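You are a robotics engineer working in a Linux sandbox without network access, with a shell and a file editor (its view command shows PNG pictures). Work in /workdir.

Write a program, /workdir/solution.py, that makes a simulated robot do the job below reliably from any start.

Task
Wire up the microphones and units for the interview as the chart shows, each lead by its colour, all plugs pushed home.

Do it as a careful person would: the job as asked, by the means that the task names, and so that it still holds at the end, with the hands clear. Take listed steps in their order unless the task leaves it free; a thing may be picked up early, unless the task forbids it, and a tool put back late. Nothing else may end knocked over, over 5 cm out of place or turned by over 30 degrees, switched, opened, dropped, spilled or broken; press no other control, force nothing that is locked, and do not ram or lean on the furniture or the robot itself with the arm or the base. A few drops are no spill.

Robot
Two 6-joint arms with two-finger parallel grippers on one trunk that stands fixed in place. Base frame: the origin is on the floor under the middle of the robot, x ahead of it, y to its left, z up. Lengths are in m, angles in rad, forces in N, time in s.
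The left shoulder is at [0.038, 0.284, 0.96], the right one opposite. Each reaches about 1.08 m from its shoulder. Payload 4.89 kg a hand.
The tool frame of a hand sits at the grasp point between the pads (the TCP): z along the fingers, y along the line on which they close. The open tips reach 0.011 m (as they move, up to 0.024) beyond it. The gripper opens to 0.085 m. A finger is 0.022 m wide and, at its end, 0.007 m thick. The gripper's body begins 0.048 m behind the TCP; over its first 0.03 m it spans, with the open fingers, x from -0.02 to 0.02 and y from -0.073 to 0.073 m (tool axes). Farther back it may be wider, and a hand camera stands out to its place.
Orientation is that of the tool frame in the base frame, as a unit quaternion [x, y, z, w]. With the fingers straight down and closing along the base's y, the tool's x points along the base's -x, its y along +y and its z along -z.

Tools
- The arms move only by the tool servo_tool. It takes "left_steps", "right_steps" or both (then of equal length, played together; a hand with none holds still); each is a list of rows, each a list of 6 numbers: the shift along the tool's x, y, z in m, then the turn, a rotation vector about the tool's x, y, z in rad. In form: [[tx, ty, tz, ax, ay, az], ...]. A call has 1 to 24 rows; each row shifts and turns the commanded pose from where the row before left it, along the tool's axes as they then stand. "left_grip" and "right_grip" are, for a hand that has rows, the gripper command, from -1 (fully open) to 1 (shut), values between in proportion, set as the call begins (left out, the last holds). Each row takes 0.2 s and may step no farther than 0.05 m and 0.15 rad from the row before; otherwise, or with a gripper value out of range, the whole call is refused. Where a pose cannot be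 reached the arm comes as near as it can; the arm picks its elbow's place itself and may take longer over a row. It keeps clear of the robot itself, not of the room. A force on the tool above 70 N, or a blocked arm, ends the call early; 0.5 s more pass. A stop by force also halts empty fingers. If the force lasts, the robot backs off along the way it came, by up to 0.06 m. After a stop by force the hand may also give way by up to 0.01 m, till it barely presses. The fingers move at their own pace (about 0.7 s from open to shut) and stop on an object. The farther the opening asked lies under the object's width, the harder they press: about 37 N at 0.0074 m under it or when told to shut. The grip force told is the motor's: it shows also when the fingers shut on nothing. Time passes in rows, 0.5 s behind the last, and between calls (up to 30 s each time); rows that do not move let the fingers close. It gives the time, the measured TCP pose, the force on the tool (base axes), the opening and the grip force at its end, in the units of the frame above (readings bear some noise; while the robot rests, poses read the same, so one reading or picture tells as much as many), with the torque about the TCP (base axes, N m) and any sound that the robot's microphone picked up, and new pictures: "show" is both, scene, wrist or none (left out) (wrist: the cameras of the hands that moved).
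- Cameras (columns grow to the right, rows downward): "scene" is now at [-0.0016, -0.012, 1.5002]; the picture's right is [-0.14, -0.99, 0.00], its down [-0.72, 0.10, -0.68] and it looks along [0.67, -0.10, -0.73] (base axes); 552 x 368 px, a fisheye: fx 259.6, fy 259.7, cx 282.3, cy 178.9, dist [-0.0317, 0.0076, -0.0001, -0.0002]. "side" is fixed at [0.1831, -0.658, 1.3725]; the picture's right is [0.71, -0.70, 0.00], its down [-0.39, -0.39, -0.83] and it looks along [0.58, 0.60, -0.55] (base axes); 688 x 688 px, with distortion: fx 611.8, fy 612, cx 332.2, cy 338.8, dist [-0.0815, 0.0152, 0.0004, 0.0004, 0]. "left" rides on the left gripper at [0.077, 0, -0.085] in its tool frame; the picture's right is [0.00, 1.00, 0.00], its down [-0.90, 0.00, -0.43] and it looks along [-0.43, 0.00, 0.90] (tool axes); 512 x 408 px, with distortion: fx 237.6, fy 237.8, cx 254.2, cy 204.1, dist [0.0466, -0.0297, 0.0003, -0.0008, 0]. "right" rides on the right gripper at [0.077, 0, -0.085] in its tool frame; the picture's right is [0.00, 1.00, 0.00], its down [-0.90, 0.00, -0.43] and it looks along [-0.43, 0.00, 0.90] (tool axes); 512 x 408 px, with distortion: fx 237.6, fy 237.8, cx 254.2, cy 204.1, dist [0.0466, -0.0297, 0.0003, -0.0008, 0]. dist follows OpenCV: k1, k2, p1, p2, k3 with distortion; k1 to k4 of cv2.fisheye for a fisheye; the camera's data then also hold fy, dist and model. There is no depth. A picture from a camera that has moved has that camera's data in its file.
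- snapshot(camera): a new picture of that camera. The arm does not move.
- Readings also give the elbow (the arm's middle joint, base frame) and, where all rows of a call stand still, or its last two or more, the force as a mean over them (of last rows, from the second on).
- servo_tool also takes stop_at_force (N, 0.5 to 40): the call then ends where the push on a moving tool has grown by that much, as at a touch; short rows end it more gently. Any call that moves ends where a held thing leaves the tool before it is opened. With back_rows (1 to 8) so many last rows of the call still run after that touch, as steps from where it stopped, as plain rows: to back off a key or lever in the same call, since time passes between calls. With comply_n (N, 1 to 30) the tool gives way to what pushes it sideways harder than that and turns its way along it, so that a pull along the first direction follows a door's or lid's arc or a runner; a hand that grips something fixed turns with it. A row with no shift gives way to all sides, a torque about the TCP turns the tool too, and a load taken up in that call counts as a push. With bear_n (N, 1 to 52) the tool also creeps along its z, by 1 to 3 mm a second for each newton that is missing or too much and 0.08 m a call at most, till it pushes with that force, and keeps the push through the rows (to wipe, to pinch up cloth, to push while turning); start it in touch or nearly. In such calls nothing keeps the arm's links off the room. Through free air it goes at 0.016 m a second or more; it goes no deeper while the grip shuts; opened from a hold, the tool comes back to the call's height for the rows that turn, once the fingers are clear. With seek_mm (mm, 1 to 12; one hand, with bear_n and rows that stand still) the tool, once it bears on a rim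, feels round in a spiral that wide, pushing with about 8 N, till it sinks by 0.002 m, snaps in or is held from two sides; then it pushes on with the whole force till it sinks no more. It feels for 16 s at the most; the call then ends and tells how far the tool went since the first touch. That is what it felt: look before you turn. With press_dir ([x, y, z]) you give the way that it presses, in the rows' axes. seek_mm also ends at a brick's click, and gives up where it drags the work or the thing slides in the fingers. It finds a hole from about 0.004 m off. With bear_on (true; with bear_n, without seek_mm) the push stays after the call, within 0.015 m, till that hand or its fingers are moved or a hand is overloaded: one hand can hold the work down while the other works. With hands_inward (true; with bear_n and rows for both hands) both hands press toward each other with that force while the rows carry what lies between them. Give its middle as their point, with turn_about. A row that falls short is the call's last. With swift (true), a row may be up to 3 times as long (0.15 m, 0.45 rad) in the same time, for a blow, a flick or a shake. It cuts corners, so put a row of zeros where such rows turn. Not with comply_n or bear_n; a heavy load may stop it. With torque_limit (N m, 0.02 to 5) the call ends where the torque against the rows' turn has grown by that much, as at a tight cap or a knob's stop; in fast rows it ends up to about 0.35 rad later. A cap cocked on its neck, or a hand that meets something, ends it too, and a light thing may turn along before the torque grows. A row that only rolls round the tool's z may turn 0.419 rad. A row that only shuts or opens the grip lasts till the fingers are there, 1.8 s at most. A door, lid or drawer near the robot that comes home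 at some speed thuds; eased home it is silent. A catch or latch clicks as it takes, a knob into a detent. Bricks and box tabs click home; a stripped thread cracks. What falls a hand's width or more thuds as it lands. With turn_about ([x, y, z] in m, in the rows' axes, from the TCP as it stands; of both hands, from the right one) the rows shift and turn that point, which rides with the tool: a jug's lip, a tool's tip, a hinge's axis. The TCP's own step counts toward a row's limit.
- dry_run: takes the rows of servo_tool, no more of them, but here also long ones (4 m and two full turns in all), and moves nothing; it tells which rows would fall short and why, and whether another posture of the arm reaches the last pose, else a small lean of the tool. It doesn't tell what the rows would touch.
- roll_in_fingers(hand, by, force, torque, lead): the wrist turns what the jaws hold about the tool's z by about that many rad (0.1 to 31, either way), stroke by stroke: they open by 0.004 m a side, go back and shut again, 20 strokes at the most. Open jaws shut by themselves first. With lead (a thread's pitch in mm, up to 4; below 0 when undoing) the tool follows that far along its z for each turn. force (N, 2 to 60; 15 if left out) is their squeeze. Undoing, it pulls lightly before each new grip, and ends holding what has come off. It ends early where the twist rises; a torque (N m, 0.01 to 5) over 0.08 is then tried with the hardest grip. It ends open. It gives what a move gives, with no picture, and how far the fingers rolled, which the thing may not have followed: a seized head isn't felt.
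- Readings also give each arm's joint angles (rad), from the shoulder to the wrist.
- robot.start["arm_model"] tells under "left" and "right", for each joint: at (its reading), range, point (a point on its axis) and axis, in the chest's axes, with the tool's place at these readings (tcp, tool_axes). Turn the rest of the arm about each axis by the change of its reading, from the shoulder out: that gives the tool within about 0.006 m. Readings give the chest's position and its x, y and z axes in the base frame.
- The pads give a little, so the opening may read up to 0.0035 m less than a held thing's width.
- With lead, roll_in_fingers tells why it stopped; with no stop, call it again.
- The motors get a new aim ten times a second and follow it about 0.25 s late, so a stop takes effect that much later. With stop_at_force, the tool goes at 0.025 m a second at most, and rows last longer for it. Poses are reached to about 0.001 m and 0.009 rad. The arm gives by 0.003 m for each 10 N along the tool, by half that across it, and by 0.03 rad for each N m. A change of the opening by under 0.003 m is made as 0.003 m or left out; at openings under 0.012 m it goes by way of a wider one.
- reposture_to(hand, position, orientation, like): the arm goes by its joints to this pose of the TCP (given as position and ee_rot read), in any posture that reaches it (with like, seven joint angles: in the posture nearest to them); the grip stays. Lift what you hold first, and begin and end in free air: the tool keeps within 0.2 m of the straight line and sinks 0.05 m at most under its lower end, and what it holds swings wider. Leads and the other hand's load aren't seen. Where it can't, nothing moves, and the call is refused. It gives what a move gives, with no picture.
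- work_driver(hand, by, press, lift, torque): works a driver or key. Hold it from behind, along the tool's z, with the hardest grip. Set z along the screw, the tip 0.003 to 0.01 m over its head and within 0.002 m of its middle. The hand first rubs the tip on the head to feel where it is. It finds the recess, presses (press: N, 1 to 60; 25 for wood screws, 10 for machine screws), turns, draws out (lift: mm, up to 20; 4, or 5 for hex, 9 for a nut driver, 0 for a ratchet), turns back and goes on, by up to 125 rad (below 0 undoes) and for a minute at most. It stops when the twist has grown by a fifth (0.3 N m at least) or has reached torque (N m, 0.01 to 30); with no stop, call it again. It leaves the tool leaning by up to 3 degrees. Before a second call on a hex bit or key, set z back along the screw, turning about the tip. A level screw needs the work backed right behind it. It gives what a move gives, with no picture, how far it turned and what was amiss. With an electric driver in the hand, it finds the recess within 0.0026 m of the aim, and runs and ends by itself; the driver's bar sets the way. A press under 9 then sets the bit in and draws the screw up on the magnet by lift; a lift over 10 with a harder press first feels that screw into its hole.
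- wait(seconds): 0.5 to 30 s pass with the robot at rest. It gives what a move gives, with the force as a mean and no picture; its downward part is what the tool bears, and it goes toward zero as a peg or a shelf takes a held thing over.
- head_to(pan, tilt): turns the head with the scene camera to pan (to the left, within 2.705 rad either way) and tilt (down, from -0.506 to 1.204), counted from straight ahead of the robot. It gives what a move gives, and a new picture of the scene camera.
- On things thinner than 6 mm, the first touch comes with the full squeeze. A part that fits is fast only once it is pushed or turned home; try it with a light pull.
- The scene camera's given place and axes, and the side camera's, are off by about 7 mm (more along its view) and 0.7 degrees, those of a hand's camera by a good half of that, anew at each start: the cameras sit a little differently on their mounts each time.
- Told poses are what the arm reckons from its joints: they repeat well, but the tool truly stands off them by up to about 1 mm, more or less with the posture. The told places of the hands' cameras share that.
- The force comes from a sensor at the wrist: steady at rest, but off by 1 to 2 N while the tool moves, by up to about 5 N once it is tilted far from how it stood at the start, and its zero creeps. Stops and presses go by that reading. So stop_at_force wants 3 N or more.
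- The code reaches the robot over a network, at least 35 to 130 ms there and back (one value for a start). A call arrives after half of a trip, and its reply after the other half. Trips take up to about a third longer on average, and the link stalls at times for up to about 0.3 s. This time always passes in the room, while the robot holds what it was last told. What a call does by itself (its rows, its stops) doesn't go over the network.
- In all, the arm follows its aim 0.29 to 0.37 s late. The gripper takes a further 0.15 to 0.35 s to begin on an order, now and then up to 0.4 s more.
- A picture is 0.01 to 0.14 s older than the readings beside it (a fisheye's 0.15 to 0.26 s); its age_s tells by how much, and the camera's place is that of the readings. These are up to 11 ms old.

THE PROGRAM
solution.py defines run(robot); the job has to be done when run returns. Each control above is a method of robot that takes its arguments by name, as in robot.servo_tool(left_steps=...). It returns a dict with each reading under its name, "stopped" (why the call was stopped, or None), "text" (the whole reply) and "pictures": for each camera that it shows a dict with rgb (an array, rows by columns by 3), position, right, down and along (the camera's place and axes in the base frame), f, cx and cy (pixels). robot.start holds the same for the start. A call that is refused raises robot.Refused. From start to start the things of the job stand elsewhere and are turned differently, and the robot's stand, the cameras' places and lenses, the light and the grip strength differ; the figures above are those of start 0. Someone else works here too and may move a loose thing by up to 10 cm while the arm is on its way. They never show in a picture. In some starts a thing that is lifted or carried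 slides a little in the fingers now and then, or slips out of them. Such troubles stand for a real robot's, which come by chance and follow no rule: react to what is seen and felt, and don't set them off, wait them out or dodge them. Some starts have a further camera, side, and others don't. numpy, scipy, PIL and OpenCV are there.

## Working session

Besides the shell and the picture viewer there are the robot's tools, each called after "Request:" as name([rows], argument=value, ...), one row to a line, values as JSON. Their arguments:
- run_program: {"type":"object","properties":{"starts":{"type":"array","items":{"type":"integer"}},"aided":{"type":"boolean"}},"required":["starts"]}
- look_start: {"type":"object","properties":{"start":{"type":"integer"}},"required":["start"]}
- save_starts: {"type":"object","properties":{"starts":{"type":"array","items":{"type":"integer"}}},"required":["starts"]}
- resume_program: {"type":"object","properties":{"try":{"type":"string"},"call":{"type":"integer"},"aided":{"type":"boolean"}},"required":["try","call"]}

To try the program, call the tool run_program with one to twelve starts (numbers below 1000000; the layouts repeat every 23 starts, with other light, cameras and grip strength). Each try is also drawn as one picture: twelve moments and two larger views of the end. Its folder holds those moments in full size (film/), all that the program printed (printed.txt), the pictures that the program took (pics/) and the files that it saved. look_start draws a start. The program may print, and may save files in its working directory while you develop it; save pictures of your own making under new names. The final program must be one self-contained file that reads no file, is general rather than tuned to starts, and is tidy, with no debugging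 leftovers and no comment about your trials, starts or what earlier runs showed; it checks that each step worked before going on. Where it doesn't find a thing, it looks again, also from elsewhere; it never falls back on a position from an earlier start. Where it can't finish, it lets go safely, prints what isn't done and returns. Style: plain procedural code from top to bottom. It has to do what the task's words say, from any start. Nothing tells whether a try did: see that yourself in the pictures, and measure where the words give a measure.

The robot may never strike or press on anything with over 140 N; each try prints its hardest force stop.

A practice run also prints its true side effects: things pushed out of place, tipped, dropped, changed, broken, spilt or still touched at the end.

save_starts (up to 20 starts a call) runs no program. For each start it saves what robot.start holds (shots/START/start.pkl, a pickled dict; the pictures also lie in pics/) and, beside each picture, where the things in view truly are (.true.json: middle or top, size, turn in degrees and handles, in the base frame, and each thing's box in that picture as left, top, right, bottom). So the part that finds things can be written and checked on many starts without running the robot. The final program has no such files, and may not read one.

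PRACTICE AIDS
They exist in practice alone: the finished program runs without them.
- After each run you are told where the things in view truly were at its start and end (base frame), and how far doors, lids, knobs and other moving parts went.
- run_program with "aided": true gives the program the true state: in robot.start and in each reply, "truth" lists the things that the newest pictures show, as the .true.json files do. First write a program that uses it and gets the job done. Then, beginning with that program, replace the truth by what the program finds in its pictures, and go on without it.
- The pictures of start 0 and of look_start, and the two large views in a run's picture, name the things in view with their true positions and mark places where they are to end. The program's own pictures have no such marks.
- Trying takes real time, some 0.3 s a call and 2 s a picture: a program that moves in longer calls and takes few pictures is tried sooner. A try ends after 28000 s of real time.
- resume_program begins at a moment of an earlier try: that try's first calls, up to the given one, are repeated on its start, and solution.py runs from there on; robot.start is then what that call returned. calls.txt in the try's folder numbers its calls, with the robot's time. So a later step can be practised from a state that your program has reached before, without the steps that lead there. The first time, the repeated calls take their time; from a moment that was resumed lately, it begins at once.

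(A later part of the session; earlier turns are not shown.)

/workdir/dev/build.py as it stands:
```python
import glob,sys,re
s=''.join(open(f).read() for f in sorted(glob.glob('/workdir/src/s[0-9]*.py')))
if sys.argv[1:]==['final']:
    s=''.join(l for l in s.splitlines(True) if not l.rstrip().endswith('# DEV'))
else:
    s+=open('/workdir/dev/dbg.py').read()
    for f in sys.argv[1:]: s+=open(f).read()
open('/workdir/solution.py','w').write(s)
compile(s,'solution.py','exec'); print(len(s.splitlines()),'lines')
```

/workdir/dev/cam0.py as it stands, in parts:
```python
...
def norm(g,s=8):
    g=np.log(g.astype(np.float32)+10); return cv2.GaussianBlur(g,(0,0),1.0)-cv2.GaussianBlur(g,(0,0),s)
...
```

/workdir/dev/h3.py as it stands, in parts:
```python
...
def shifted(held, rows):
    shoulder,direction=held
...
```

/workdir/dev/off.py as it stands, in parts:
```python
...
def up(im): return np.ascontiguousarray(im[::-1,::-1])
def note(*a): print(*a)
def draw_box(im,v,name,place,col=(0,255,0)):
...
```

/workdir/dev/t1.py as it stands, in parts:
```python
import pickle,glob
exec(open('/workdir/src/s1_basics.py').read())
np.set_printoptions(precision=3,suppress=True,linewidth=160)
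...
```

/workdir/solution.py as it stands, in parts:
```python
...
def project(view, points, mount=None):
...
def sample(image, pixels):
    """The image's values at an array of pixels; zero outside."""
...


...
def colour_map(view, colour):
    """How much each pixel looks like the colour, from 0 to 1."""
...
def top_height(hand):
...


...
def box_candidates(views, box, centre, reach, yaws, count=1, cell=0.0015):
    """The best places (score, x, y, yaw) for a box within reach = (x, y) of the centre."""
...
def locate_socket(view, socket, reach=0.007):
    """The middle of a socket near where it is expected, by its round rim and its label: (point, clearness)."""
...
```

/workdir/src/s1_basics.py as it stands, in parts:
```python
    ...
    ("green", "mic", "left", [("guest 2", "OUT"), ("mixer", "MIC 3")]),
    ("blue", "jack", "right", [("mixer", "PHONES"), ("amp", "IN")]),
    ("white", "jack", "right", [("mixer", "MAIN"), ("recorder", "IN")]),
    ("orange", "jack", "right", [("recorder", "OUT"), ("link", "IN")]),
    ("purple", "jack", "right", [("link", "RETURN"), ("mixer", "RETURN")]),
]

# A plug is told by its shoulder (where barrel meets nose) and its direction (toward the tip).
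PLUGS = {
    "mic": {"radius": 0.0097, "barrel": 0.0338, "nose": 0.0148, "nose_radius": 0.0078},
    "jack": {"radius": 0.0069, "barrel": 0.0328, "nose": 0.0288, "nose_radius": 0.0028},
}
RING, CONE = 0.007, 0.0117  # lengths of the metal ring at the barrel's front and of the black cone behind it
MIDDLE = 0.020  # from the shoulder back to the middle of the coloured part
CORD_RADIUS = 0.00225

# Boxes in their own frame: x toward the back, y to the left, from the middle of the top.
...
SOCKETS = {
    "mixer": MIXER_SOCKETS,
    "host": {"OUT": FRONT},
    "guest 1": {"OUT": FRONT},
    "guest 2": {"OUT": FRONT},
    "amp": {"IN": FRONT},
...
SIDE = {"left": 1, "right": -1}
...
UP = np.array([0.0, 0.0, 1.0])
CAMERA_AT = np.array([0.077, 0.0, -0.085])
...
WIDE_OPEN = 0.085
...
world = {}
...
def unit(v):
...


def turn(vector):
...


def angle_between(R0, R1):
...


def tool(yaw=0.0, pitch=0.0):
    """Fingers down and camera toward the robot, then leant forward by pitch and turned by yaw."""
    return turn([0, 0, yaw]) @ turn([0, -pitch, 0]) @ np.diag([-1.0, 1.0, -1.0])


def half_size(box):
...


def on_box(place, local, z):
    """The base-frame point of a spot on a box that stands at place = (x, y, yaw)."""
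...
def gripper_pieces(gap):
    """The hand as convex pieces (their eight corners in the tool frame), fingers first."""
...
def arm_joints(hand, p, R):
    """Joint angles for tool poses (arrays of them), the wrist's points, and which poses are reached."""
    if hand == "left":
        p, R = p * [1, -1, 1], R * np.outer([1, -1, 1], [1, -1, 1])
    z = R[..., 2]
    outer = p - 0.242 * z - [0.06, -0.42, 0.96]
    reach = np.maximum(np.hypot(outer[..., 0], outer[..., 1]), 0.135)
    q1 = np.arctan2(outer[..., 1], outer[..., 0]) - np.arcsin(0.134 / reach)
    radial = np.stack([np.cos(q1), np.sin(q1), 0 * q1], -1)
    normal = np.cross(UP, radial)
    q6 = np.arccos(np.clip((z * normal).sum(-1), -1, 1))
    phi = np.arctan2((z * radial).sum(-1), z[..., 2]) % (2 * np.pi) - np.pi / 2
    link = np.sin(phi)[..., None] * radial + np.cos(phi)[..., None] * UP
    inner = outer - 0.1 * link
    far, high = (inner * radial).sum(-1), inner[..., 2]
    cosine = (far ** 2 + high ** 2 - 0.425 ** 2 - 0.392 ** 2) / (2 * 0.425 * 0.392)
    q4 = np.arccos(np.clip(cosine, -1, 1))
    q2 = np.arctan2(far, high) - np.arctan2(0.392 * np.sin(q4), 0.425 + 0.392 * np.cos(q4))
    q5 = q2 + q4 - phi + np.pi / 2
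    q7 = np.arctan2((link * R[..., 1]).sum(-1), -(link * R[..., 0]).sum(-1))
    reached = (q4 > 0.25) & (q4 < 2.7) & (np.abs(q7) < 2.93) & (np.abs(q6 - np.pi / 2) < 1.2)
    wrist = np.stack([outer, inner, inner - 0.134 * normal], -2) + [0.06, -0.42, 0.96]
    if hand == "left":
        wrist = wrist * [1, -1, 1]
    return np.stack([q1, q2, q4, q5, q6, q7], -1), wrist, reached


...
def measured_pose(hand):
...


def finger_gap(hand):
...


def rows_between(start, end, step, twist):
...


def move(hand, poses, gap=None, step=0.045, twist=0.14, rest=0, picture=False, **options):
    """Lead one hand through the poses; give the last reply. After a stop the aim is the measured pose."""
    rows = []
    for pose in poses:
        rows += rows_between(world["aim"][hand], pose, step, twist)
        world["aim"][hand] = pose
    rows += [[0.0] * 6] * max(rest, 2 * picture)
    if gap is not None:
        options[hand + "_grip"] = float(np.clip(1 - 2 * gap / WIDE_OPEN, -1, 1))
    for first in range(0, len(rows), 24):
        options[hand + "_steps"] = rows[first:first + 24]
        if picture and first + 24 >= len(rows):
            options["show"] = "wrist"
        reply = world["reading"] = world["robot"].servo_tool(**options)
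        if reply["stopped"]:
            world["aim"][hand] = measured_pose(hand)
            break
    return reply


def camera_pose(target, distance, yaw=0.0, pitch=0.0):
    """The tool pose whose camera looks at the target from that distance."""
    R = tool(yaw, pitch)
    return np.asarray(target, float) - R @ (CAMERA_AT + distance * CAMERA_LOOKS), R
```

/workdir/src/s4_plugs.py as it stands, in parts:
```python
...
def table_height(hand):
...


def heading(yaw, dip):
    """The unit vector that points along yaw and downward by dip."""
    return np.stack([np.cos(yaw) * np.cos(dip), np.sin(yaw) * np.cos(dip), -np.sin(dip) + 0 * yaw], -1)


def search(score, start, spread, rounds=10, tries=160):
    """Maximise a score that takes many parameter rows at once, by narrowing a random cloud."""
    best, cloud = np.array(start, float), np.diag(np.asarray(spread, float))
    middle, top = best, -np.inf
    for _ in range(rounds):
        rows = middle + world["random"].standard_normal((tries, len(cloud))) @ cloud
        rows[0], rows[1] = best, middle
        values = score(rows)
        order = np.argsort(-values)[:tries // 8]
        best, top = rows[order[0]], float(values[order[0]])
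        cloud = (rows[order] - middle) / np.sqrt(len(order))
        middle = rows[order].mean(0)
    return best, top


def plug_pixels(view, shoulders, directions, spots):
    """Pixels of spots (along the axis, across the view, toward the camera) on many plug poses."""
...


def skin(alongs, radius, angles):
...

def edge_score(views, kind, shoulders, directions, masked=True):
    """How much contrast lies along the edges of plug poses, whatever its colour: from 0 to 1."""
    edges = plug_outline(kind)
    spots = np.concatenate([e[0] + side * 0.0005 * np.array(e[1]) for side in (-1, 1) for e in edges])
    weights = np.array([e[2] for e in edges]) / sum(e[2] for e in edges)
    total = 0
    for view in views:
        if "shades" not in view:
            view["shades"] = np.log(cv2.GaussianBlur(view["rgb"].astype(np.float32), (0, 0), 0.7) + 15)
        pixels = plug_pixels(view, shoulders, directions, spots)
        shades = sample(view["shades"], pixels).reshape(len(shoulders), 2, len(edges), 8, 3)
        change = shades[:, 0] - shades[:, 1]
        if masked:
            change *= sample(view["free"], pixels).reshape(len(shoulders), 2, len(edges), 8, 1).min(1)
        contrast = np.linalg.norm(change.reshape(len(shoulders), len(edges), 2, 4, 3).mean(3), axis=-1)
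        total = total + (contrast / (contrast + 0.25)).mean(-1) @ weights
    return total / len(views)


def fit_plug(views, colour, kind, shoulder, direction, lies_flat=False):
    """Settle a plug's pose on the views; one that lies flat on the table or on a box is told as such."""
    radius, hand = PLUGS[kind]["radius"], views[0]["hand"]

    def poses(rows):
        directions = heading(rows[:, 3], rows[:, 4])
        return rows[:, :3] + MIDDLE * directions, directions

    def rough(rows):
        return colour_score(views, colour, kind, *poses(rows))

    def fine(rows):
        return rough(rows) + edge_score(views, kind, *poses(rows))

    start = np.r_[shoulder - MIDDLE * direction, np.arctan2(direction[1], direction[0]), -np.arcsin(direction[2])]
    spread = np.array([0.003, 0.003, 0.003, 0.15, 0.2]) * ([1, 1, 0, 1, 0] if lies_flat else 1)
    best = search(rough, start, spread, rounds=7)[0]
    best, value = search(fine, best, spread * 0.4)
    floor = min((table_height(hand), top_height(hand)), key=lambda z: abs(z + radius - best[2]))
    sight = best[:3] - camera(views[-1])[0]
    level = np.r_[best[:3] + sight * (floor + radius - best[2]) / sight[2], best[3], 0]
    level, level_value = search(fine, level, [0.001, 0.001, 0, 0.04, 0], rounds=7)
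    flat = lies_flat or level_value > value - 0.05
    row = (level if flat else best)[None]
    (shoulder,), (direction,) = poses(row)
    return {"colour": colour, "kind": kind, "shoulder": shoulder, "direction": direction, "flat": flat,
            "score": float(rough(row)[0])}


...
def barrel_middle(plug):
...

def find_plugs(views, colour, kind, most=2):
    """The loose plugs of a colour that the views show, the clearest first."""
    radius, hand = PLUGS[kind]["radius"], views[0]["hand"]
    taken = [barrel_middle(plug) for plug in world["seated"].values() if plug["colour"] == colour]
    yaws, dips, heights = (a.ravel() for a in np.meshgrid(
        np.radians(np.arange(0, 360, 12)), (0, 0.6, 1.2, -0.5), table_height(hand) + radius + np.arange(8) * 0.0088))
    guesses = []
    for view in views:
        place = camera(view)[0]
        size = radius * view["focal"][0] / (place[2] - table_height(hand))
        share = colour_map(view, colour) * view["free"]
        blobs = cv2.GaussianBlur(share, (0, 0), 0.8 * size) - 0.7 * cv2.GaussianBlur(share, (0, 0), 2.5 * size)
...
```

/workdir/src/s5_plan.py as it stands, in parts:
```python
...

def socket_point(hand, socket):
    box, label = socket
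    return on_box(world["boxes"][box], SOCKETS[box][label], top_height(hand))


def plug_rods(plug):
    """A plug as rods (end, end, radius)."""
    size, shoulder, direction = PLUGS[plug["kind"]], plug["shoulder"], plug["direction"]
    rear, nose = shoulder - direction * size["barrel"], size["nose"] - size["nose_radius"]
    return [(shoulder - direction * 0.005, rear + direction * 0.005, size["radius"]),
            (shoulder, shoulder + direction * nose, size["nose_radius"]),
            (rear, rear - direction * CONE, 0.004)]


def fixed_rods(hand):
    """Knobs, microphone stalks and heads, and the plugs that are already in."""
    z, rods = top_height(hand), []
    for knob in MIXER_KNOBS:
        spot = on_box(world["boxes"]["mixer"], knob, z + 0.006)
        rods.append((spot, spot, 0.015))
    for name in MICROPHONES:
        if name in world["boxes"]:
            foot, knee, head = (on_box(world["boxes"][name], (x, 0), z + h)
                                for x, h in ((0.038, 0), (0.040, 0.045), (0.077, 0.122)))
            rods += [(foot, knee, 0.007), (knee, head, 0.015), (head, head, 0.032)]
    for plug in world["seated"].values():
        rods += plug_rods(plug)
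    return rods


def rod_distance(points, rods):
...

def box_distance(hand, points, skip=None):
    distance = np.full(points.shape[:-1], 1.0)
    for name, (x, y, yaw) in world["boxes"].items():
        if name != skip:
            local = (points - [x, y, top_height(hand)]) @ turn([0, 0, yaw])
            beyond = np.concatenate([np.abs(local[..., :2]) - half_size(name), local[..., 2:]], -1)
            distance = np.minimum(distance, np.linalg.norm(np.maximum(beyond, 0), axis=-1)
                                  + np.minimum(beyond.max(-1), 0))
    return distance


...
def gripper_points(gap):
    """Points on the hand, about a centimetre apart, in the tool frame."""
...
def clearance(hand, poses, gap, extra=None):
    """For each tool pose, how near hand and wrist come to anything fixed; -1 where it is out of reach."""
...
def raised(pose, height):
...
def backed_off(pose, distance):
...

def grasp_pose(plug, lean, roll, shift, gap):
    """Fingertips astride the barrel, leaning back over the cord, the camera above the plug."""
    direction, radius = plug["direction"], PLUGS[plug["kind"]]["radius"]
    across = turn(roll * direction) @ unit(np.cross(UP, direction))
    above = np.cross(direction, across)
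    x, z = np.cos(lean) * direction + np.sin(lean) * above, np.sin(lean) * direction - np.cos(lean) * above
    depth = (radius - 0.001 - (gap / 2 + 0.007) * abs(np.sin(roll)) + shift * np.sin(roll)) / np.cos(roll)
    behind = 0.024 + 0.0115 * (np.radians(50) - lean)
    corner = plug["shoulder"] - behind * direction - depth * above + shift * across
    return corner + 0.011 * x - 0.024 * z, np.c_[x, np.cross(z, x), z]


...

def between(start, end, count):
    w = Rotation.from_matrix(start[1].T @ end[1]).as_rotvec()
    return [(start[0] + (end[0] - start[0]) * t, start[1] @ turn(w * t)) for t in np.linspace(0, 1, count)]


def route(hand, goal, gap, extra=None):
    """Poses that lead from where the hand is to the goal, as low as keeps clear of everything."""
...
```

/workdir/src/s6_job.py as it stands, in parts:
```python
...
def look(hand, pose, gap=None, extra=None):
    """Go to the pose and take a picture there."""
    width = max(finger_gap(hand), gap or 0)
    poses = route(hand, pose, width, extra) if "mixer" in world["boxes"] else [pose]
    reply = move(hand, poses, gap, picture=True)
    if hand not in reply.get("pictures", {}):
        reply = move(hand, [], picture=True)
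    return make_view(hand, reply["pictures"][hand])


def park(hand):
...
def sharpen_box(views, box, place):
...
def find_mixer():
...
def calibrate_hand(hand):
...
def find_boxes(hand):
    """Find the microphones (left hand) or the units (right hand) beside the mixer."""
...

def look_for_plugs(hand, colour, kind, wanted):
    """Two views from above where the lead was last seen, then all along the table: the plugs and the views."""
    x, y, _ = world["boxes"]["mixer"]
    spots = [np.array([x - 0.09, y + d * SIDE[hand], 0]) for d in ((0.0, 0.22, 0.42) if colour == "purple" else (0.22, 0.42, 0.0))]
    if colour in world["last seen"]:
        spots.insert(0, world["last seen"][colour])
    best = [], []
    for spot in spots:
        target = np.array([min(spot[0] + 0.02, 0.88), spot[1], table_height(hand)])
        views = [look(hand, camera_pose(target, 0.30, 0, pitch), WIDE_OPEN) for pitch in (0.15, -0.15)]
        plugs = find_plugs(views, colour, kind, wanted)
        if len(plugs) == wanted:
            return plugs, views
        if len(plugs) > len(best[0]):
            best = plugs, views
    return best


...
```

View /workdir/tmp/m.png

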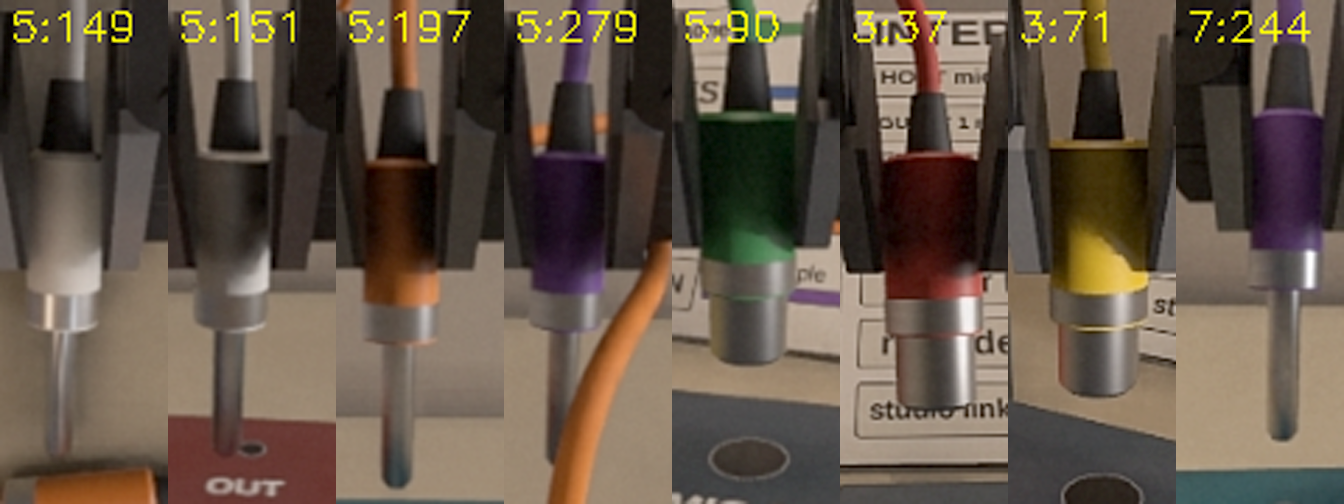

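```bash
cd /workdir && mkdir -p old && cp -r src old/src_v1 && python3 - <<'E'
import re
p='src/s1_basics.py'; s=open(p).read()
s=s.replace('''    ("blue", "jack", "right", [("mixer", "PHONES"), ("amp", "IN")]),
    ("white", "jack", "right", [("mixer", "MAIN"), ("recorder", "IN")]),
    ("orange", "jack", "right", [("recorder", "OUT"), ("link", "IN")]),
    ("purple", "jack", "right", [("link", "RETURN"), ("mixer", "RETURN")]),
''','''    ("blue", "jack", "right", [("amp", "IN"), ("mixer", "PHONES")]),
    ("white", "jack", "right", [("recorder", "IN"), ("mixer", "MAIN")]),
    ("orange", "jack", "right", [("link", "IN"), ("recorder", "OUT")]),
    ("purple", "jack", "right", [("mixer", "RETURN"), ("link", "RETURN")]),
''')
s=s.replace('''# A plug is told by its shoulder (where barrel meets nose) and its direction (toward the tip).
''','''# A plug is told by its shoulder (where barrel meets nose) and its direction (toward the tip).
# A stretch of cord that is to be pinched is told in the same way, as a very thin plug.
''')
s=s.replace('''"nose_radius": 0.0028},
}''','''"nose_radius": 0.0028},
    "cord": {"radius": 0.00225, "barrel": 0.03, "nose": 0.01, "nose_radius": 0.00225},
}''')
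s=s.replace('''CORD_RADIUS = 0.00225
''','''GRIP = 0.022  # from the shoulder back to where the pads bear
CORD_RADIUS = PLUGS["cord"]["radius"]
''')
s=s.replace('''def tool(yaw=0.0''','''def wrap(angle):
    return (angle + np.pi) % (2 * np.pi) - np.pi


def heading(yaw, dip=0.0):
    """The unit vector that points along yaw and downward by dip."""
    return np.stack([np.cos(yaw) * np.cos(dip), np.sin(yaw) * np.cos(dip), -np.sin(dip) + 0 * yaw], -1)


def yaw_of(vector):
    return np.arctan2(vector[..., 1], vector[..., 0])


def tool(yaw=0.0''')
s=s.replace("(q4 > 0.25) & (q4 < 2.7)","(q4 > 0.3) & (q4 < 2.7)")
a=s.index('def move(hand'); b=s.index('def camera_pose')
s=s[:a]+'''def move(hand, poses, gap=None, step=0.045, rest=0, picture=False):
    """Lead one hand through the poses; False if it was stopped or fell short. A snap that is heard is noted."""
    rows, options = [], {}
    for pose in poses:
        rows += rows_between(world["aim"][hand], pose, step, 0.14)
        world["aim"][hand] = pose
    rows += [[0.0] * 6] * max(rest, 2 * picture, not rows)
    if gap is not None:
        options[hand + "_grip"] = float(np.clip(1 - 2 * gap / WIDE_OPEN, -1, 1))
    for first in range(0, len(rows), 24):
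        options[hand + "_steps"] = rows[first:first + 24]
        if picture and first + 24 >= len(rows):
            options["show"] = "wrist"
        reply = world["reading"] = world["robot"].servo_tool(**options)
        world["snapped"] |= "snap" in reply["text"]
        astray = np.linalg.norm(measured_pose(hand)[0] - world["aim"][hand][0]) > 0.008 and "show" in options
        if reply["stopped"] or "short by" in reply["text"] or astray:
            note("FELL SHORT", astray, reply["text"].split("head pan")[1].split("\\n")[1:])  # DEV
            world["aim"][hand] = measured_pose(hand)
            return False
    return True


'''+s[b:]
open(p,'w').write(s)

p='src/s4_plugs.py'; s=open(p).read()
a=s.index('def heading('); b=s.index('def search(')
s=s[:a]+s[b:]
s=s.replace('''def fit_plug(views, colour, kind, shoulder, direction, lies_flat=False):''','''def fit_plug(views, colour, kind, shoulder, direction):''')
s=s.replace('''np.arctan2(direction[1], direction[0]), -np.arcsin(direction[2])]
    spread = np.array([0.003, 0.003, 0.003, 0.15, 0.2]) * ([1, 1, 0, 1, 0] if lies_flat else 1)''','''yaw_of(direction), -np.arcsin(direction[2])]
    spread = np.array([0.003, 0.003, 0.003, 0.15, 0.2])''')
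s=s.replace("flat = lies_flat or level_value > value - 0.05","flat = level_value > value - 0.03")
s=s.replace('''def edge_score(views, kind, shoulders, directions, masked=True):''','''def edge_score(views, kind, shoulders, directions):''')
s=s.replace('''        if masked:
            change *= sample''','''        change *= sample''')
s=s.replace('''    taken = [barrel_middle(plug) for plug in world["seated"].values() if plug["colour"] == colour]''','''    taken = [barrel_middle(plug) for plug in seated_plugs(hand) if plug["colour"] == colour]''')
s=s.replace('''def find_plugs(''','''def socket_point(hand, socket):
    box, label = socket
    return on_box(world["boxes"][box], SOCKETS[box][label], top_height(hand))


def seated_plugs(hand):
    return [{"colour": colour, "kind": kind, "shoulder": socket_point(hand, socket), "direction": -UP}
            for colour, kind, _, sockets in CHART for socket in sockets if socket in world["seated"]]


def find_plugs(''')
s+='''

def trace_cord(views, plug, steps=14, stride=0.008):
    """Points along the cord behind a plug, as far as the views show it."""
    lowest = table_height(views[0]["hand"]) + CORD_RADIUS
    tail = plug["shoulder"] - plug["direction"] * (PLUGS[plug["kind"]]["barrel"] + CONE)
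    paths, ways, totals, shown = tail[None, None], -plug["direction"][None], np.zeros(1), np.ones((1, 1))
    for _ in range(steps):
        parent = np.arange(3000) % len(paths)
        points = paths[parent, -1] + stride * unit(ways[parent] + 0.25 * world["random"].standard_normal((3000, 3)))
        points[:, 2] = np.maximum(points[:, 2], lowest)
        onward = unit(points - paths[parent, -1])
        total, seen = 0, 0
        for view in views:
            pixels = project(view, np.stack([points, points - onward * stride / 2], 1))
            free = sample(view["free"], pixels)
            share = sample(cv2.GaussianBlur(colour_map(view, plug["colour"]), (0, 0), 1.0), pixels)
            total, seen = total + (share * free).mean(1), seen + free.mean(1)
        values = total / np.maximum(seen, 2)
        scores = totals[parent] + values - 0.4 * np.linalg.norm(onward - ways[parent], axis=-1) ** 2
        order = np.argsort(-scores)
        _, firsts = np.unique(np.round(points[order] / 0.001), axis=0, return_index=True)
        keep = order[np.sort(firsts)[:150]]
        paths = np.concatenate([paths[parent[keep]], points[keep, None]], 1)
        ways, totals, shown = onward[keep], scores[keep], np.c_[shown[parent[keep]], values[keep]]
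    lost = np.convolve(shown[0], np.ones(3) / 3, "same") < 0.3
    return paths[0, :lost.argmax()] if lost.any() else paths[0]


def moved_in_hand(held, changes):
    """A held plug after it slid along itself, toward the camera, tipped in the pads and shifted sideways."""
    shoulder, direction = held
    above = np.array([direction[2], 0, -direction[0]])
    along, up, tip, side = np.asarray(changes).T[..., None]
    tipped = np.cos(tip) * direction + np.sin(tip) * above
    return shoulder + (along - GRIP) * direction + up * above + side * [0, 1, 0] + GRIP * tipped, tipped


def marks_score(view, kind, shoulders, directions):
    """How sharply the cross edges and the tip of a plug that is close to the camera show at these poses."""
    radius, barrel, nose, nose_radius = PLUGS[kind].values()
    if "roots" not in view:
        view["roots"] = np.sqrt(cv2.GaussianBlur(view["rgb"].astype(np.float32), (0, 0), 0.6) + 5)

    def change(spots, way=(0.0005, 0, 0)):
        ahead, behind = (sample(view["roots"], plug_pixels(view, shoulders, directions, spots + side * np.array(way)))
                         for side in (1, -1))
        return (ahead - behind).mean(1)

    def arc(along, size, width=0.8):
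        return skin((along,), size, np.linspace(-width, width, 7))

    def strength(changes):
        return np.linalg.norm(changes, axis=-1)

    if kind == "mic":
        tip, ring = arc(nose - 0.0006, nose_radius, 0.6), arc(0.0002 - RING, radius)
    else:
        tip = np.array([[nose + 0.0012 - 250 * y * y, y, 0] for y in np.linspace(-0.0016, 0.0016, 7)])
        ring = arc(-0.0005 - RING, radius)
    end = change(tip)
    beside = [change(tip * [1, 0.4, 1] + [0, side * (1.3 * nose_radius + 0.0015), 0]) for side in (-1, 1)]
    parts = [(1.0, -change(arc(-barrel - CONE, CORD_RADIUS, 0.7)).sum(-1) / 1.5),
             (0.5, change(arc(-barrel, radius)).sum(-1) / 1.5),
             (0.3, -change(arc(0.0015 - barrel, radius)).sum(-1) / 1.5),
             (1.0, strength(change(ring))),
             (1.2, np.minimum(strength(end), (strength(end - beside[0]) + strength(end - beside[1])) / 2))]
    for side in (-1, 1):
        for start, stop, size in ((0.003, nose - 0.003, nose_radius), (-0.008, -0.001, radius)):
            flank = np.linspace([start, side * size, 0], [stop, side * size, 0], 7)
            parts.append((0.25, strength(change(flank, (0, 0.0005, 0)))))
    return sum(weight * np.maximum(value, 0) / (np.abs(value) + 3) for weight, value in parts) / 2.5


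def measure_held(views, kind, held):
    """How the plug now sits in the fingers, given how it was thought to; None if it is not seen there."""
    def score(changes):
        shoulders, directions = moved_in_hand(held, changes)
        fit = np.mean([marks_score(view, kind, view["tool"][0] + shoulders @ view["tool"][1].T,
                                   directions @ view["tool"][1].T) for view in views], 0)
        return fit - 0.02 * np.log1p((changes / [0.003, 0.0012, 0.09, 0.001]) ** 2).sum(1)

    spreads = (0.001, 0.0005, 0.03, 0.0003), (0.003, 0.001, 0.1, 0.0005), (0.007, 0.002, 0.15, 0.0005)
    changes, value = max((search(score, np.zeros(4), spread, 9, 300) for spread in spreads), key=lambda fit: fit[1])
    note("in hand", np.round(changes * [1000, 1000, 57.3, 1000], 1), round(value, 2))  # DEV
    return moved_in_hand(held, changes) if value > 0.45 else None
'''
open(p,'w').write(s)

p='src/s5_plan.py'; s=open(p).read()
a=s.index('def socket_point('); b=s.index('def plug_rods(')
s=s[:a]+s[b:]
s=s.replace('''    for plug in world["seated"].values():''','''    for plug in seated_plugs(hand):''')
s=s.replace('''def box_distance(hand, points, skip=None):
    distance = np.full(points.shape[:-1], 1.0)
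    for name, (x, y, yaw) in world["boxes"].items():
        if name != skip:
            local = (points - [x, y, top_height(hand)]) @ turn([0, 0, yaw])
            beyond = np.concatenate([np.abs(local[..., :2]) - half_size(name), local[..., 2:]], -1)
            distance = np.minimum(distance, np.linalg.norm(np.maximum(beyond, 0), axis=-1)
                                  + np.minimum(beyond.max(-1), 0))
''','''def box_distance(hand, points):
    distance = np.full(points.shape[:-1], 1.0)
    for name, (x, y, yaw) in world["boxes"].items():
        local = (points - [x, y, top_height(hand)]) @ turn([0, 0, yaw])
        beyond = np.concatenate([np.abs(local[..., :2]) - half_size(name), local[..., 2:]], -1)
        distance = np.minimum(distance, np.linalg.norm(np.maximum(beyond, 0), axis=-1) + np.minimum(beyond.max(-1), 0))
''')
a=s.index('def grasp_pose('); b=s.index('def between(')
s=s[:a]+'''def shifted(pose, offset):
    return pose[0] + offset, pose[1]


def sight_clearance(hand, pose, target):
    """How far the hand camera's line of sight to the target stays from boxes and from plugs that are in."""
    eye = pose[0] + pose[1] @ CAMERA_AT
    points = np.linspace(eye, target + 0.015 * unit(eye - target), 30)
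    stubs = [(plug["shoulder"], plug["shoulder"] + 0.08 * UP, 0.008) for plug in seated_plugs(hand)]
    return min(box_distance(hand, points).min(), rod_distance(points, stubs).min())


def lowest_corner(pose, gap):
    p, R = pose
    pieces = gripper_pieces(gap)
    return (p + np.r_[pieces[0], pieces[5]] @ R.T)[:, 2].min()


def make_grasp(hand, plug, lean, roll, shift, gap, flip):
    """Fingertips astride the barrel and leaning back over the cord, as deep as what it lies on allows.

    The camera is above the plug, or behind it if the hand is flipped."""
    direction, middle, top = plug["direction"], barrel_middle(plug), top_height(hand)
    across = turn(roll * direction) @ unit(np.cross(UP, direction))
    above = np.cross(direction, across)
    x, z = np.cos(lean) * direction + np.sin(lean) * above, np.sin(lean) * direction - np.cos(lean) * above
    behind, depth = 0.024 + 0.0115 * (np.radians(50) - lean), 0.009
    corner = plug["shoulder"] - behind * direction - (depth + 0.022 * np.sin(min(lean, 0))) * above + shift * across
    pose = corner + 0.011 * x - 0.024 * z, np.c_[x, np.cross(z, x), z] * ([-1, -1, 1] if flip else 1)
    on_top = middle[2] > top and box_distance(hand, np.r_[middle[:2], top]) < 0.005
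    lack = max((top + 0.003 if on_top else table_height(hand) + 0.001) - lowest_corner(pose, gap), 0) / max(above[2], 0.01)
    return {"pose": shifted(pose, lack * above), "gap": gap, "depth": depth - lack, "lean": lean, "roll": roll,
            "flip": flip, "approach": unit(above + UP - across * across[2]),
            "cost": 3 * abs(roll) * above[2] * plug["flat"] + 50 * abs(shift)}


def plan_grasps(hand, plug, neighbours, leans, flips=(False,)):
    """For each lean and flip that is possible, the best grasp."""
    radius, best = PLUGS[plug["kind"]]["radius"], {}
    rods = [rod for other in neighbours for rod in plug_rods(other)]
    rolls = (0, -7, 7, -13, 13) + (() if plug["flat"] else (-30, 30, -60, 60, -90, 90, -135, 135, 180))
    for play, shifts in ((0.010, (0, -0.002, 0.002)), (0.006, (0,))):
        gap = 2 * radius + play + 0.004 * (plug["kind"] == "cord")
        grasps = [make_grasp(hand, plug, np.radians(lean), np.radians(roll), shift, gap, flip)
                  for lean in leans for roll in rolls for shift in shifts for flip in flips]
        grasps = [grasp for grasp in grasps if grasp["depth"] > min(0.003, 0.5 * radius) and grasp["pose"][1][2, 2] < -0.5]
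        if not grasps:
            continue
        room = np.minimum.reduce([clearance(hand, [shifted(g["pose"], back * g["approach"]) for g in grasps], gap)
                                  for back in (0, 0.05)])
        fingers = gripper_points(gap)
        pads = (fingers[:, 2] > 0) & (np.abs(fingers[:, 1]) < gap / 2 + 0.0075)
        for grasp, free in zip(grasps, room):
            near = rod_distance(grasp["pose"][0] + fingers @ grasp["pose"][1].T, rods)
            grasp["cost"] += (200 * max(0.007 - free, 0) + 150 * max(0.002 - near[pads].min(), 0) + 40 * max(-near.min(), 0)
                              + 60 * (0.010 - play) + 150 * max(0.0059 - grasp["depth"], 0) + 0.3 * abs(grasp["roll"])
                              + 2 * abs(grasp["pose"][1][2, 1]))
            key = grasp["lean"], grasp["flip"]
            if free > 0.0025 and grasp["cost"] < best.get(key, {"cost": np.inf})["cost"]:
                best[key] = grasp
    return list(best.values())


def in_hand(plug, pose):
    """The plug's shoulder and direction in the tool frame, once the fingers have centred it."""
    p, R = pose
    return (R.T @ (plug["shoulder"] - p)) * [1, 0, 1], unit((R.T @ plug["direction"]) * [1, 0, 1])


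def plugging_pose(held, point, yaw):
    """The tool pose that holds the plug upright with its shoulder at the point."""
    shoulder, direction = held
    R = tool(yaw, np.arctan2(direction[0], direction[2]))
    return point - R @ shoulder, R


def release_gap(kind):
    return 2 * PLUGS[kind]["radius"] + 0.009


def plan_plugging(hand, kind, held, socket, avoid=()):
    """The best turn about the vertical for putting a held plug in: (cost, yaw), or None."""
    yaws, point = np.radians(np.arange(-90, 91, 15)), socket_point(hand, socket)
    homes = [plugging_pose(held, point, yaw) for yaw in yaws]
    poses = [pose for home in homes for pose in (home, raised(home, 0.08), backed_off(home, 0.03), backed_off(home, 0.06))]
    room = clearance(hand, poses, release_gap(kind)).reshape(len(yaws), -1).min(1)
    sight = np.array([sight_clearance(hand, raised(home, 0.045), point) for home in homes])
    costs = 0.6 * np.abs(yaws) + 150 * np.maximum(0.012 - room, 0) + 100 * (room < 0.002) + 200 * np.maximum(0.004 - sight, 0)
    for yaw in avoid:
        costs += 2 * (np.abs(yaws - yaw) < 0.4)
    return (costs.min(), yaws[costs.argmin()]) if costs.min() < 100 else None


def misses_near(point):
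    """How often a grip has come to nothing at this spot."""
    return sum(np.linalg.norm(point - miss) < 0.012 for miss in world["misses"])


def plan_connection(hand, plugs, neighbours, sockets):
    """Choose plug, grasp and socket together; None if no plug can be taken in a way that can be put in.

    The plug nearer the boxes goes first, since the other one may be dragged toward them."""
    plans, pluggings = [], {}
    for plug in plugs:
        middle = barrel_middle(plug)
        if misses_near(middle) >= 2:
            continue
        others = [other for other in plugs + neighbours if other is not plug]
        rank = 1.5 * any(barrel_middle(other)[0] > middle[0] for other in plugs) + 2 * misses_near(middle)
        for grasp in plan_grasps(hand, plug, others, (45, 52, 38, 31, 24)):
            for order, socket in enumerate(sockets):
                key = grasp["lean"], socket
                if key not in pluggings:
                    pluggings[key] = plan_plugging(hand, plug["kind"], in_hand(plug, grasp["pose"]), socket)
                if pluggings[key]:
                    cost = grasp["cost"] + pluggings[key][0] + 2 * abs(grasp["lean"] - np.pi / 4) + rank + 2 * order
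                    plans.append({"cost": cost, "plug": plug, "grasp": grasp, "socket": socket})
    return min(plans, key=lambda plan: plan["cost"], default=None)


def plan_pinch(hand, plug, cord, neighbours):
    """Any grip on the plug, or on the cord as close to it as may be, to move it by: (piece, grasp) or None."""
    pieces = [(0.0, plug)]
    for i in range(2, len(cord) - 1):
        direction = unit(cord[i - 1] - cord[i + 1])
        flat = cord[i, 2] < table_height(hand) + 0.005
        point = np.r_[cord[i, :2], table_height(hand) + CORD_RADIUS] if flat else cord[i]
        direction = unit(direction * [1, 1, 0]) if flat else direction
        pieces.append((0.3 + 0.1 * i, {"kind": "cord", "shoulder": point + GRIP * direction, "direction": direction,
                                       "flat": flat, "ahead": 0.008 * i + 0.05}))
    best, least = None, np.inf
    for cost, piece in pieces:
        cost += 1.5 * misses_near(barrel_middle(piece))
        if cost < least:
            for grasp in plan_grasps(hand, piece, neighbours, (0, 20, 40, -20), (False, True)):
                total = cost + grasp["cost"] + 0.5 * abs(grasp["lean"]) + 0.2 * angle_between(grasp["pose"][1], tool())
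                if total < least:
                    best, least = (piece, grasp), total
    return best


def resting_pose(hand, kind, held, point, yaw):
    """The tool pose that lays what is held flat on the table, its shoulder over the point, pointing along yaw."""
    shoulder, direction = held
    lean = np.arctan2(direction[2], abs(direction[0]))
    R = tool(wrap(yaw + np.pi), -lean) if direction[0] > 0 else tool(yaw, lean)
    pose = np.r_[point[:2], table_height(hand) + PLUGS[kind]["radius"] + 0.001] - R @ shoulder, R
    return raised(pose, max(table_height(hand) + 0.002 - lowest_corner(pose, release_gap(kind)), 0))


def plan_resting(hand, plug, piece, held, views):
    """A free place in front of the boxes, within the cord's reach, from which the plug is easily taken."""
    x, y, _ = world["boxes"]["mixer"]
    now = piece["shoulder"]
    xs, ys, yaws = (a.ravel() for a in np.meshgrid(x - np.arange(0.10, 0.195, 0.015), now[1] + np.arange(-0.24, 0.25, 0.02),
                                                   np.radians(np.arange(0, 360, 15))))
    ahead, ways = piece.get("ahead", 0.0) - GRIP * ("ahead" in piece), heading(yaws)
    shoulders = np.c_[xs, ys, np.full(len(xs), table_height(hand) + PLUGS[plug["kind"]]["radius"])]
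    footprint = np.array([(along, across) for along in np.arange(-0.05, 0.03, 0.006) for across in np.arange(-0.018, 0.02, 0.006)])
    spots = shoulders[:, None] + footprint @ np.stack([ways, np.cross(UP, ways)], 1) - 0.004 * UP
    clutter, seen = 0, 0
    for view in views:
        pixels = project(view, spots)
        leads = sum(colour_map(view, colour) for colour, *_ in CHART if colour != plug["colour"])
        free = sample(view["free"], pixels)
        clutter, seen = clutter + free * sample(cv2.dilate(leads, np.ones((5, 5))), pixels), seen + free
    costs = (8 * ((clutter + 0.02) / (seen + 0.2)).mean(1) + 3 * np.linalg.norm(shoulders - now, axis=-1)
             + 0.3 * np.abs(wrap(yaws - yaw_of(piece["direction"]))) + 0.8 * np.abs(ways[:, 0])
             + 30 * np.maximum(0.045 - box_distance(hand, spots[:, ::5]).min(1), 0)
             + 30 * np.maximum(x - 0.21 - spots[..., 0].min(1), 0)
             + 30 * np.maximum(np.abs(ys - y - 0.25 * SIDE[hand]) - 0.3, 0))
    for anchor in seated_plugs(hand):
        if anchor["colour"] == plug["colour"]:
            span = shoulders - 0.045 * ways - anchor["shoulder"]
            costs += (30 * np.maximum(np.linalg.norm(span, axis=-1) - 0.25, 0)
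                      + 1.5 * np.maximum(np.abs(wrap(yaws - yaw_of(span))) - 1.2, 0))
    costs += [misses_near(shoulder - MIDDLE * way) for shoulder, way in zip(shoulders, ways)]
    for i in np.argsort(costs)[:600]:
        pose = resting_pose(hand, piece["kind"], held, shoulders[i] - ahead * ways[i], yaws[i])
        later = [make_grasp(hand, {**plug, "shoulder": shoulders[i], "direction": heading(yaws[i] + swing)},
                            np.pi / 4, 0, 0, 0.03, False)["pose"] for swing in (-0.4, 0, 0.4)]
        if clearance(hand, [pose, raised(pose, 0.07)] + later, 0.03).min() > 0.005:
            note("resting", np.round(shoulders[i], 3), round(np.degrees(yaws[i])), round(costs[i], 2))  # DEV
            return pose, shoulders[i]
    return None


'''+s[b:]
open(p,'w').write(s)

s=open('src/s6_job.py').read()
a=s.index('def look_for_plugs(')
s=s[:a]
s=s.replace('''    reply = move(hand, poses, gap, picture=True)
    if hand not in reply.get("pictures", {}):
        reply = move(hand, [], picture=True)
    return make_view(hand, reply["pictures"][hand])''','''    arrived = move(hand, poses, gap, picture=True)
    while not arrived or hand not in world["reading"].get("pictures", {}):
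        arrived = move(hand, [], picture=True)
    return make_view(hand, world["reading"]["pictures"][hand])''')
s=s.replace('''    arrived = move(hand, poses, gap, picture=True)
    while not arrived or hand not in world["reading"].get("pictures", {}):
        arrived = move(hand, [], picture=True)
    return make_view(hand, world["reading"]["pictures"][hand])''','''    if not move(hand, poses, gap, picture=True):
        move(hand, [], rest=2)
        world["reading"] = {**world["reading"], **world["robot"].snapshot(camera=hand)}
    return make_view(hand, world["reading"]["pictures"][hand])''')
s+='''def find_box_again(hand, box):
    """Look whether a box has been moved, and where to."""
    x, y, yaw = known = world["boxes"][box]
    target = np.array([x, y, top_height(hand)])
    views = [look(hand, camera_pose(target + [0, shift, 0], 0.32, 0, 0.1), WIDE_OPEN) for shift in (-0.05, 0.05)]
    there = sharpen_box(views, box, known)
    others = [place for name, place in world["boxes"].items() if name != box]
    moved = [found for found in box_candidates(views, box, target, (0.12, 0.12), yaw + np.radians(np.arange(-40, 41, 4)), count=3)
             if all(np.hypot(found[1] - other[0], found[2] - other[1]) > 0.04 for other in others)]
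    note("box again", box, np.round(known, 3), np.round(there, 3), np.round(moved, 3).tolist())  # DEV
    if moved and moved[0][0] > max(there[0] + 0.08, 0.7):
        there = sharpen_box(views, box, moved[0][1:])
    if there[0] > 0.7:
        world["boxes"][box] = there[1:]


def look_for_plugs(hand, colour, kind, wanted):
    """Two views from above where the lead was last seen, then all over the table: the plugs and the views."""
    x, y, _ = world["boxes"]["mixer"]
    sides = (0.0, 0.22, 0.42) if colour == "purple" else (0.22, 0.42, 0.0)
    spots = [(x + ahead, y + side * SIDE[hand]) for ahead in (-0.09, 0.06) for side in sides]
    if colour in world["last seen"]:
        spots.insert(0, world["last seen"][colour][:2])
    best = [], []
    for count, spot in enumerate(spots):
        if best[0] and count > 2:
            break
        target = np.array([min(spot[0] + 0.02, x + 0.08), spot[1], table_height(hand)])
        views = [look(hand, camera_pose(target + [0, shift, 0], 0.30, 0, pitch), WIDE_OPEN)
                 for shift, pitch in ((-0.03, 0.15), (0.03, -0.15 if target[0] < x + 0.03 else 0.0))]
        plugs = find_plugs(views, colour, kind, wanted)
        if len(plugs) == wanted:
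            return plugs, views
        if len(plugs) > len(best[0]):
            best = plugs, views
    return best


def look_closely(hand, plug):
    """See a plug from its side and from above: the plug as it now lies (None if it is gone) and the views."""
    middle, along = barrel_middle(plug), wrap(yaw_of(plug["direction"]) + np.pi)
    sides = sorted((wrap(along + np.pi / 2), wrap(along - np.pi / 2)), key=abs)
    views = []
    for choices in ([(yaw, pitch) for pitch in (0.25, 0.05, -0.15) for yaw in sides],
                    [(yaw, pitch) for pitch in (-0.35, -0.15, 0.05) for yaw in (along, wrap(along + np.pi), 0)]):
        poses = [camera_pose(middle, distance, yaw, pitch) for distance in (0.19, 0.24, 0.3) for yaw, pitch in choices]
        room = clearance(hand, poses, WIDE_OPEN)
        usable = [pose for pose, free in zip(poses, room) if free > 0.015 and sight_clearance(hand, pose, middle) > 0.002]
        views.append(look(hand, usable[0] if usable else poses[room.argmax()], WIDE_OPEN))
    near = [seen for seen in find_plugs(views, plug["colour"], plug["kind"]) if np.linalg.norm(barrel_middle(seen) - middle) < 0.03]
    seen = min(near, key=lambda seen: np.linalg.norm(barrel_middle(seen) - middle), default=None)
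    note("close look", seen and (np.round((seen["shoulder"] - plug["shoulder"]) * 1000, 1), show(seen)))  # DEV
    return seen, views
'''
open('src/s6_look.py','w').write(s)
import os; os.remove('src/s6_job.py')
E
cat > src/s7_job.py <<'E'


# ---------------------------------------------------------------- handling a plug

def force(hand):
    return np.array(world["reading"][hand + "_force"], float)


def holds(hand, kind):
    if kind == "cord":
        return finger_gap(hand) > 0.0005
    return abs(finger_gap(hand) - 2 * PLUGS[kind]["radius"]) < 0.002


def felt_offset(hand):
    """How much higher than the camera says the fingertips have found the table."""
    return float(np.median(world["touches"][hand])) if world["touches"][hand] else 0.0


def feel_for_table(hand, pose, gap):
    """Lower the fingertips till they touch: how far above the seen table that is, or None without a touch."""
    free, above = force(hand)[2], lowest_corner(pose, gap) - table_height(hand)
    for beyond in (0.002, 0.0035, 0.005):
        if not move(hand, [raised(pose, felt_offset(hand) - above - beyond)], step=0.008, rest=2):
            return None
        if force(hand)[2] - free > 2.2:
            return lowest_corner(measured_pose(hand), gap) - table_height(hand)
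    return None


def take(hand, piece, grasp):
    """Grip a plug or a stretch of cord and lift it a little: how it sits in the tool frame, or None."""
    kind, gap, offset = piece["kind"], grasp["gap"], felt_offset(hand)
    pose, approach = grasp["pose"], grasp["approach"]
    ready = (move(hand, route(hand, shifted(pose, 0.05 * approach), max(gap, finger_gap(hand))), gap)
             and move(hand, [shifted(pose, 0.015 * approach)], step=0.015, rest=2))
    if ready and lowest_corner(pose, gap) < table_height(hand) + 0.003:
        touch = feel_for_table(hand, pose, gap)
        note("touch", touch and round(touch * 1000, 1), force(hand))  # DEV
        if touch is not None and touch < offset + (0.0015 if world["touches"][hand] else 0.003):
            world["touches"][hand].append(touch)
            offset = touch
        elif touch is not None:
            ready = grasp["depth"] - (touch - offset) > 0.002
            pose = raised(pose, touch - offset)
    if ready and move(hand, [raised(pose, offset)], step=0.008, rest=1):
        held = in_hand({**piece, "shoulder": piece["shoulder"] + offset * UP}, measured_pose(hand))
        move(hand, [], 0.0)
        move(hand, [], rest=2)
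        note("grip", finger_gap(hand), force(hand))  # DEV
        if holds(hand, kind) and move(hand, [shifted(pose, 0.03 * approach)], step=0.015) and holds(hand, kind):
            return held
    world["misses"].append(barrel_middle(piece))
    move(hand, [], gap)
    move(hand, [shifted(world["aim"][hand], 0.05 * approach)], step=0.025)
    return None


def held_points(piece, held):
    shoulder, direction = held
    return shoulder + np.outer(np.linspace(-0.02, PLUGS[piece["kind"]]["nose"], 5), direction)


def put_down(hand, plug, piece, held, views):
    """Lay the plug on a free part of the table, whether it is held by its barrel or by its cord."""
    resting = plan_resting(hand, plug, piece, held, views)
    if resting is None:
        resting = resting_pose(hand, piece["kind"], held, piece["shoulder"], yaw_of(piece["direction"])), piece["shoulder"]
    pose, world["last seen"][plug["colour"]] = resting
    hanging = min(piece.get("ahead", 0.0), 0.09)
    over = shifted(pose, (0.04 + hanging / 2) * UP + hanging / 2 * pose[1] @ held[1])
    if finger_gap(hand) > 0.0005:
        if (move(hand, [raised(world["aim"][hand], hanging / 2)], step=0.02)
                and move(hand, route(hand, over, finger_gap(hand), held_points(piece, held)), step=0.025)):
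            move(hand, [raised(pose, felt_offset(hand))], step=0.012, rest=1)
    move(hand, [], release_gap(piece["kind"]) + 0.004)
    move(hand, [raised(world["aim"][hand], 0.06)], step=0.02)


def shoulder_height(hand, held):
    """How far the held plug's shoulder is above the top of the boxes."""
    p, R = measured_pose(hand)
    return (p + R @ held[0])[2] - top_height(hand) - felt_offset(hand)


def line_up(hand, plug, held, socket, yaw):
    """Hold the plug upright over the socket and look at both: (how it is held, the socket's point or None)."""
    kind, point = plug["kind"], socket_point(hand, socket)
    for _ in range(2):
        views = []
        for height in (0.048, 0.022):
            pose = plugging_pose(held, point + (PLUGS[kind]["nose"] + height) * UP, yaw)
            views.append(look(hand, pose, extra=held_points(plug, held)))
            if not holds(hand, kind):
                return None, None
        before, held = held, measure_held(views, kind, held)
        if held is None:
            return None, None
        if held[1] @ before[1] > np.cos(0.12):
            break
    found, clearness = max((locate_socket(view, socket) for view in views), key=lambda result: result[1])
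    note("socket", socket, "yaw", round(np.degrees(yaw)), None if found is None else np.round((found - point) * 1000, 1), round(clearness, 2))  # DEV
    return held, found if clearness > 0.45 else None


def find_hole(hand, kind, held, point, yaw):
    """Feel with the tip till it sinks in; a miss is put down to a tilt in the pads. How it is then held, or None."""
    nose = PLUGS[kind]["nose"]
    for forward, sideways in ((0, 0), (-1, 0), (1, 0), (0, 1), (0, -1), (-2, 0), (2, 0)):
        guess = moved_in_hand(held, (0, 0, 0.0022 * forward / (GRIP + nose), 0.002 * sideways))
        entry = plugging_pose(guess, point + nose * UP, yaw)
        if not (move(hand, [raised(entry, 0.004)], step=0.012)
                and move(hand, [raised(entry, -0.006 if kind == "jack" else -0.009)], step=0.003, rest=1)):
            break
        note("try", forward, sideways, "depth", round((nose - shoulder_height(hand, guess)) * 1000, 1), force(hand))  # DEV
        if shoulder_height(hand, guess) < nose - 0.0025:
            return guess
        move(hand, [raised(entry, 0.004)], step=0.012)
    move(hand, [raised(world["aim"][hand], 0.02)], step=0.012)
    return None


def push(hand, held, point, yaw, presses):
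    """Push down by aiming so far below where the plug is, till it snaps or slides too far; then ease off."""
    home = plugging_pose(held, point, yaw)
    for press, forward in presses:
        aim = shifted(home, (shoulder_height(hand, held) - press) * UP + forward * heading(yaw))
        pushed = move(hand, [aim], step=0.004, rest=1)
        note("push", round(press * 1000), "height", round(shoulder_height(hand, held) * 1000, 1), force(hand), world["snapped"])  # DEV
        if world["snapped"] or not pushed or shoulder_height(hand, held) < -0.004:
            break
    height = shoulder_height(hand, held)
    move(hand, [raised(home, height)], step=0.01, rest=2)
    return height


def let_go(hand, kind):
    move(hand, [], release_gap(kind))
    move(hand, [backed_off(world["aim"][hand], 0.06)], step=0.02)


def press_home(hand, kind, point, yaw, height):
    """Shut the fingertips round the cone of a plug that stands in its socket and press on the barrel's back."""
    pitch = np.pi / 4
    R, barrel = tool(yaw, pitch), PLUGS[kind]["barrel"]
    held = np.array([0.011, 0, 0.024]) - barrel * R[2], -R[2]
    pose = plugging_pose(held, point + (height + 0.003) * UP, yaw)
    if np.linalg.norm(world["aim"][hand][0] - pose[0]) > 0.05:
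        move(hand, route(hand, backed_off(pose, 0.05), WIDE_OPEN), release_gap(kind))
    move(hand, [pose], step=0.012, rest=1)
    move(hand, [], 0.0)
    move(hand, [], rest=2, picture=True)  # DEV
    note("cone", finger_gap(hand), force(hand))  # DEV
    presses = [(0.015, 0), (0.020, 0), (0.022, 0.002), (0.022, -0.002), (0.028, 0), (0.028, 0.003), (0.028, -0.003), (0.034, 0)]
    height = push(hand, held, point, yaw, presses)
    let_go(hand, kind)
    return world["snapped"] or abs(height) < 0.001


def put_in(hand, plug, held, socket, trusted):
    """Carry the plug over the socket, find the hole and push it home. If it is still held after all: how."""
    kind, tried = plug["kind"], []
    for _ in range(3):
        plan = plan_plugging(hand, kind, held, socket, tried)
        if plan is None:
            break
        yaw = plan[1]
        tried.append(yaw)
        seen, point = line_up(hand, plug, held, socket, yaw)
        if seen is None or not holds(hand, kind):
            break
        held = seen
        if point is None and not trusted:
            continue
        point = socket_point(hand, socket) if point is None else point
        lag = world["aim"][hand][0] + world["aim"][hand][1] @ held[0] - measured_pose(hand)[0] - measured_pose(hand)[1] @ held[0]
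        point = point + lag + felt_offset(hand) * UP
        world["snapped"] = False
        entered = find_hole(hand, kind, held, point, yaw)
        if entered is None:
            continue
        presses = [(press, 0) for press in (0.012, 0.013, 0.015, 0.018, 0.021)]
        if globals().get("WEAK"): presses = presses[:1] if kind == "jack" else [(0.007, 0)]  # DEV
        height = push(hand, entered, point, yaw, presses)
        if world["snapped"]:
            let_go(hand, kind)
        else:
            slid = measure_held([look(hand, world["aim"][hand])], kind, entered)
            height = max(shoulder_height(hand, slid) if slid else height + 0.005, 0)
            move(hand, [], release_gap(kind))
            world["snapped"] = press_home(hand, kind, point, yaw, height)
        if world["snapped"]:
            world["seated"].add(socket)
        return None
    return held


def standing_in(hand, plug, sockets):
    """The socket in which a plug stands, not yet home; or None."""
    for socket in sockets:
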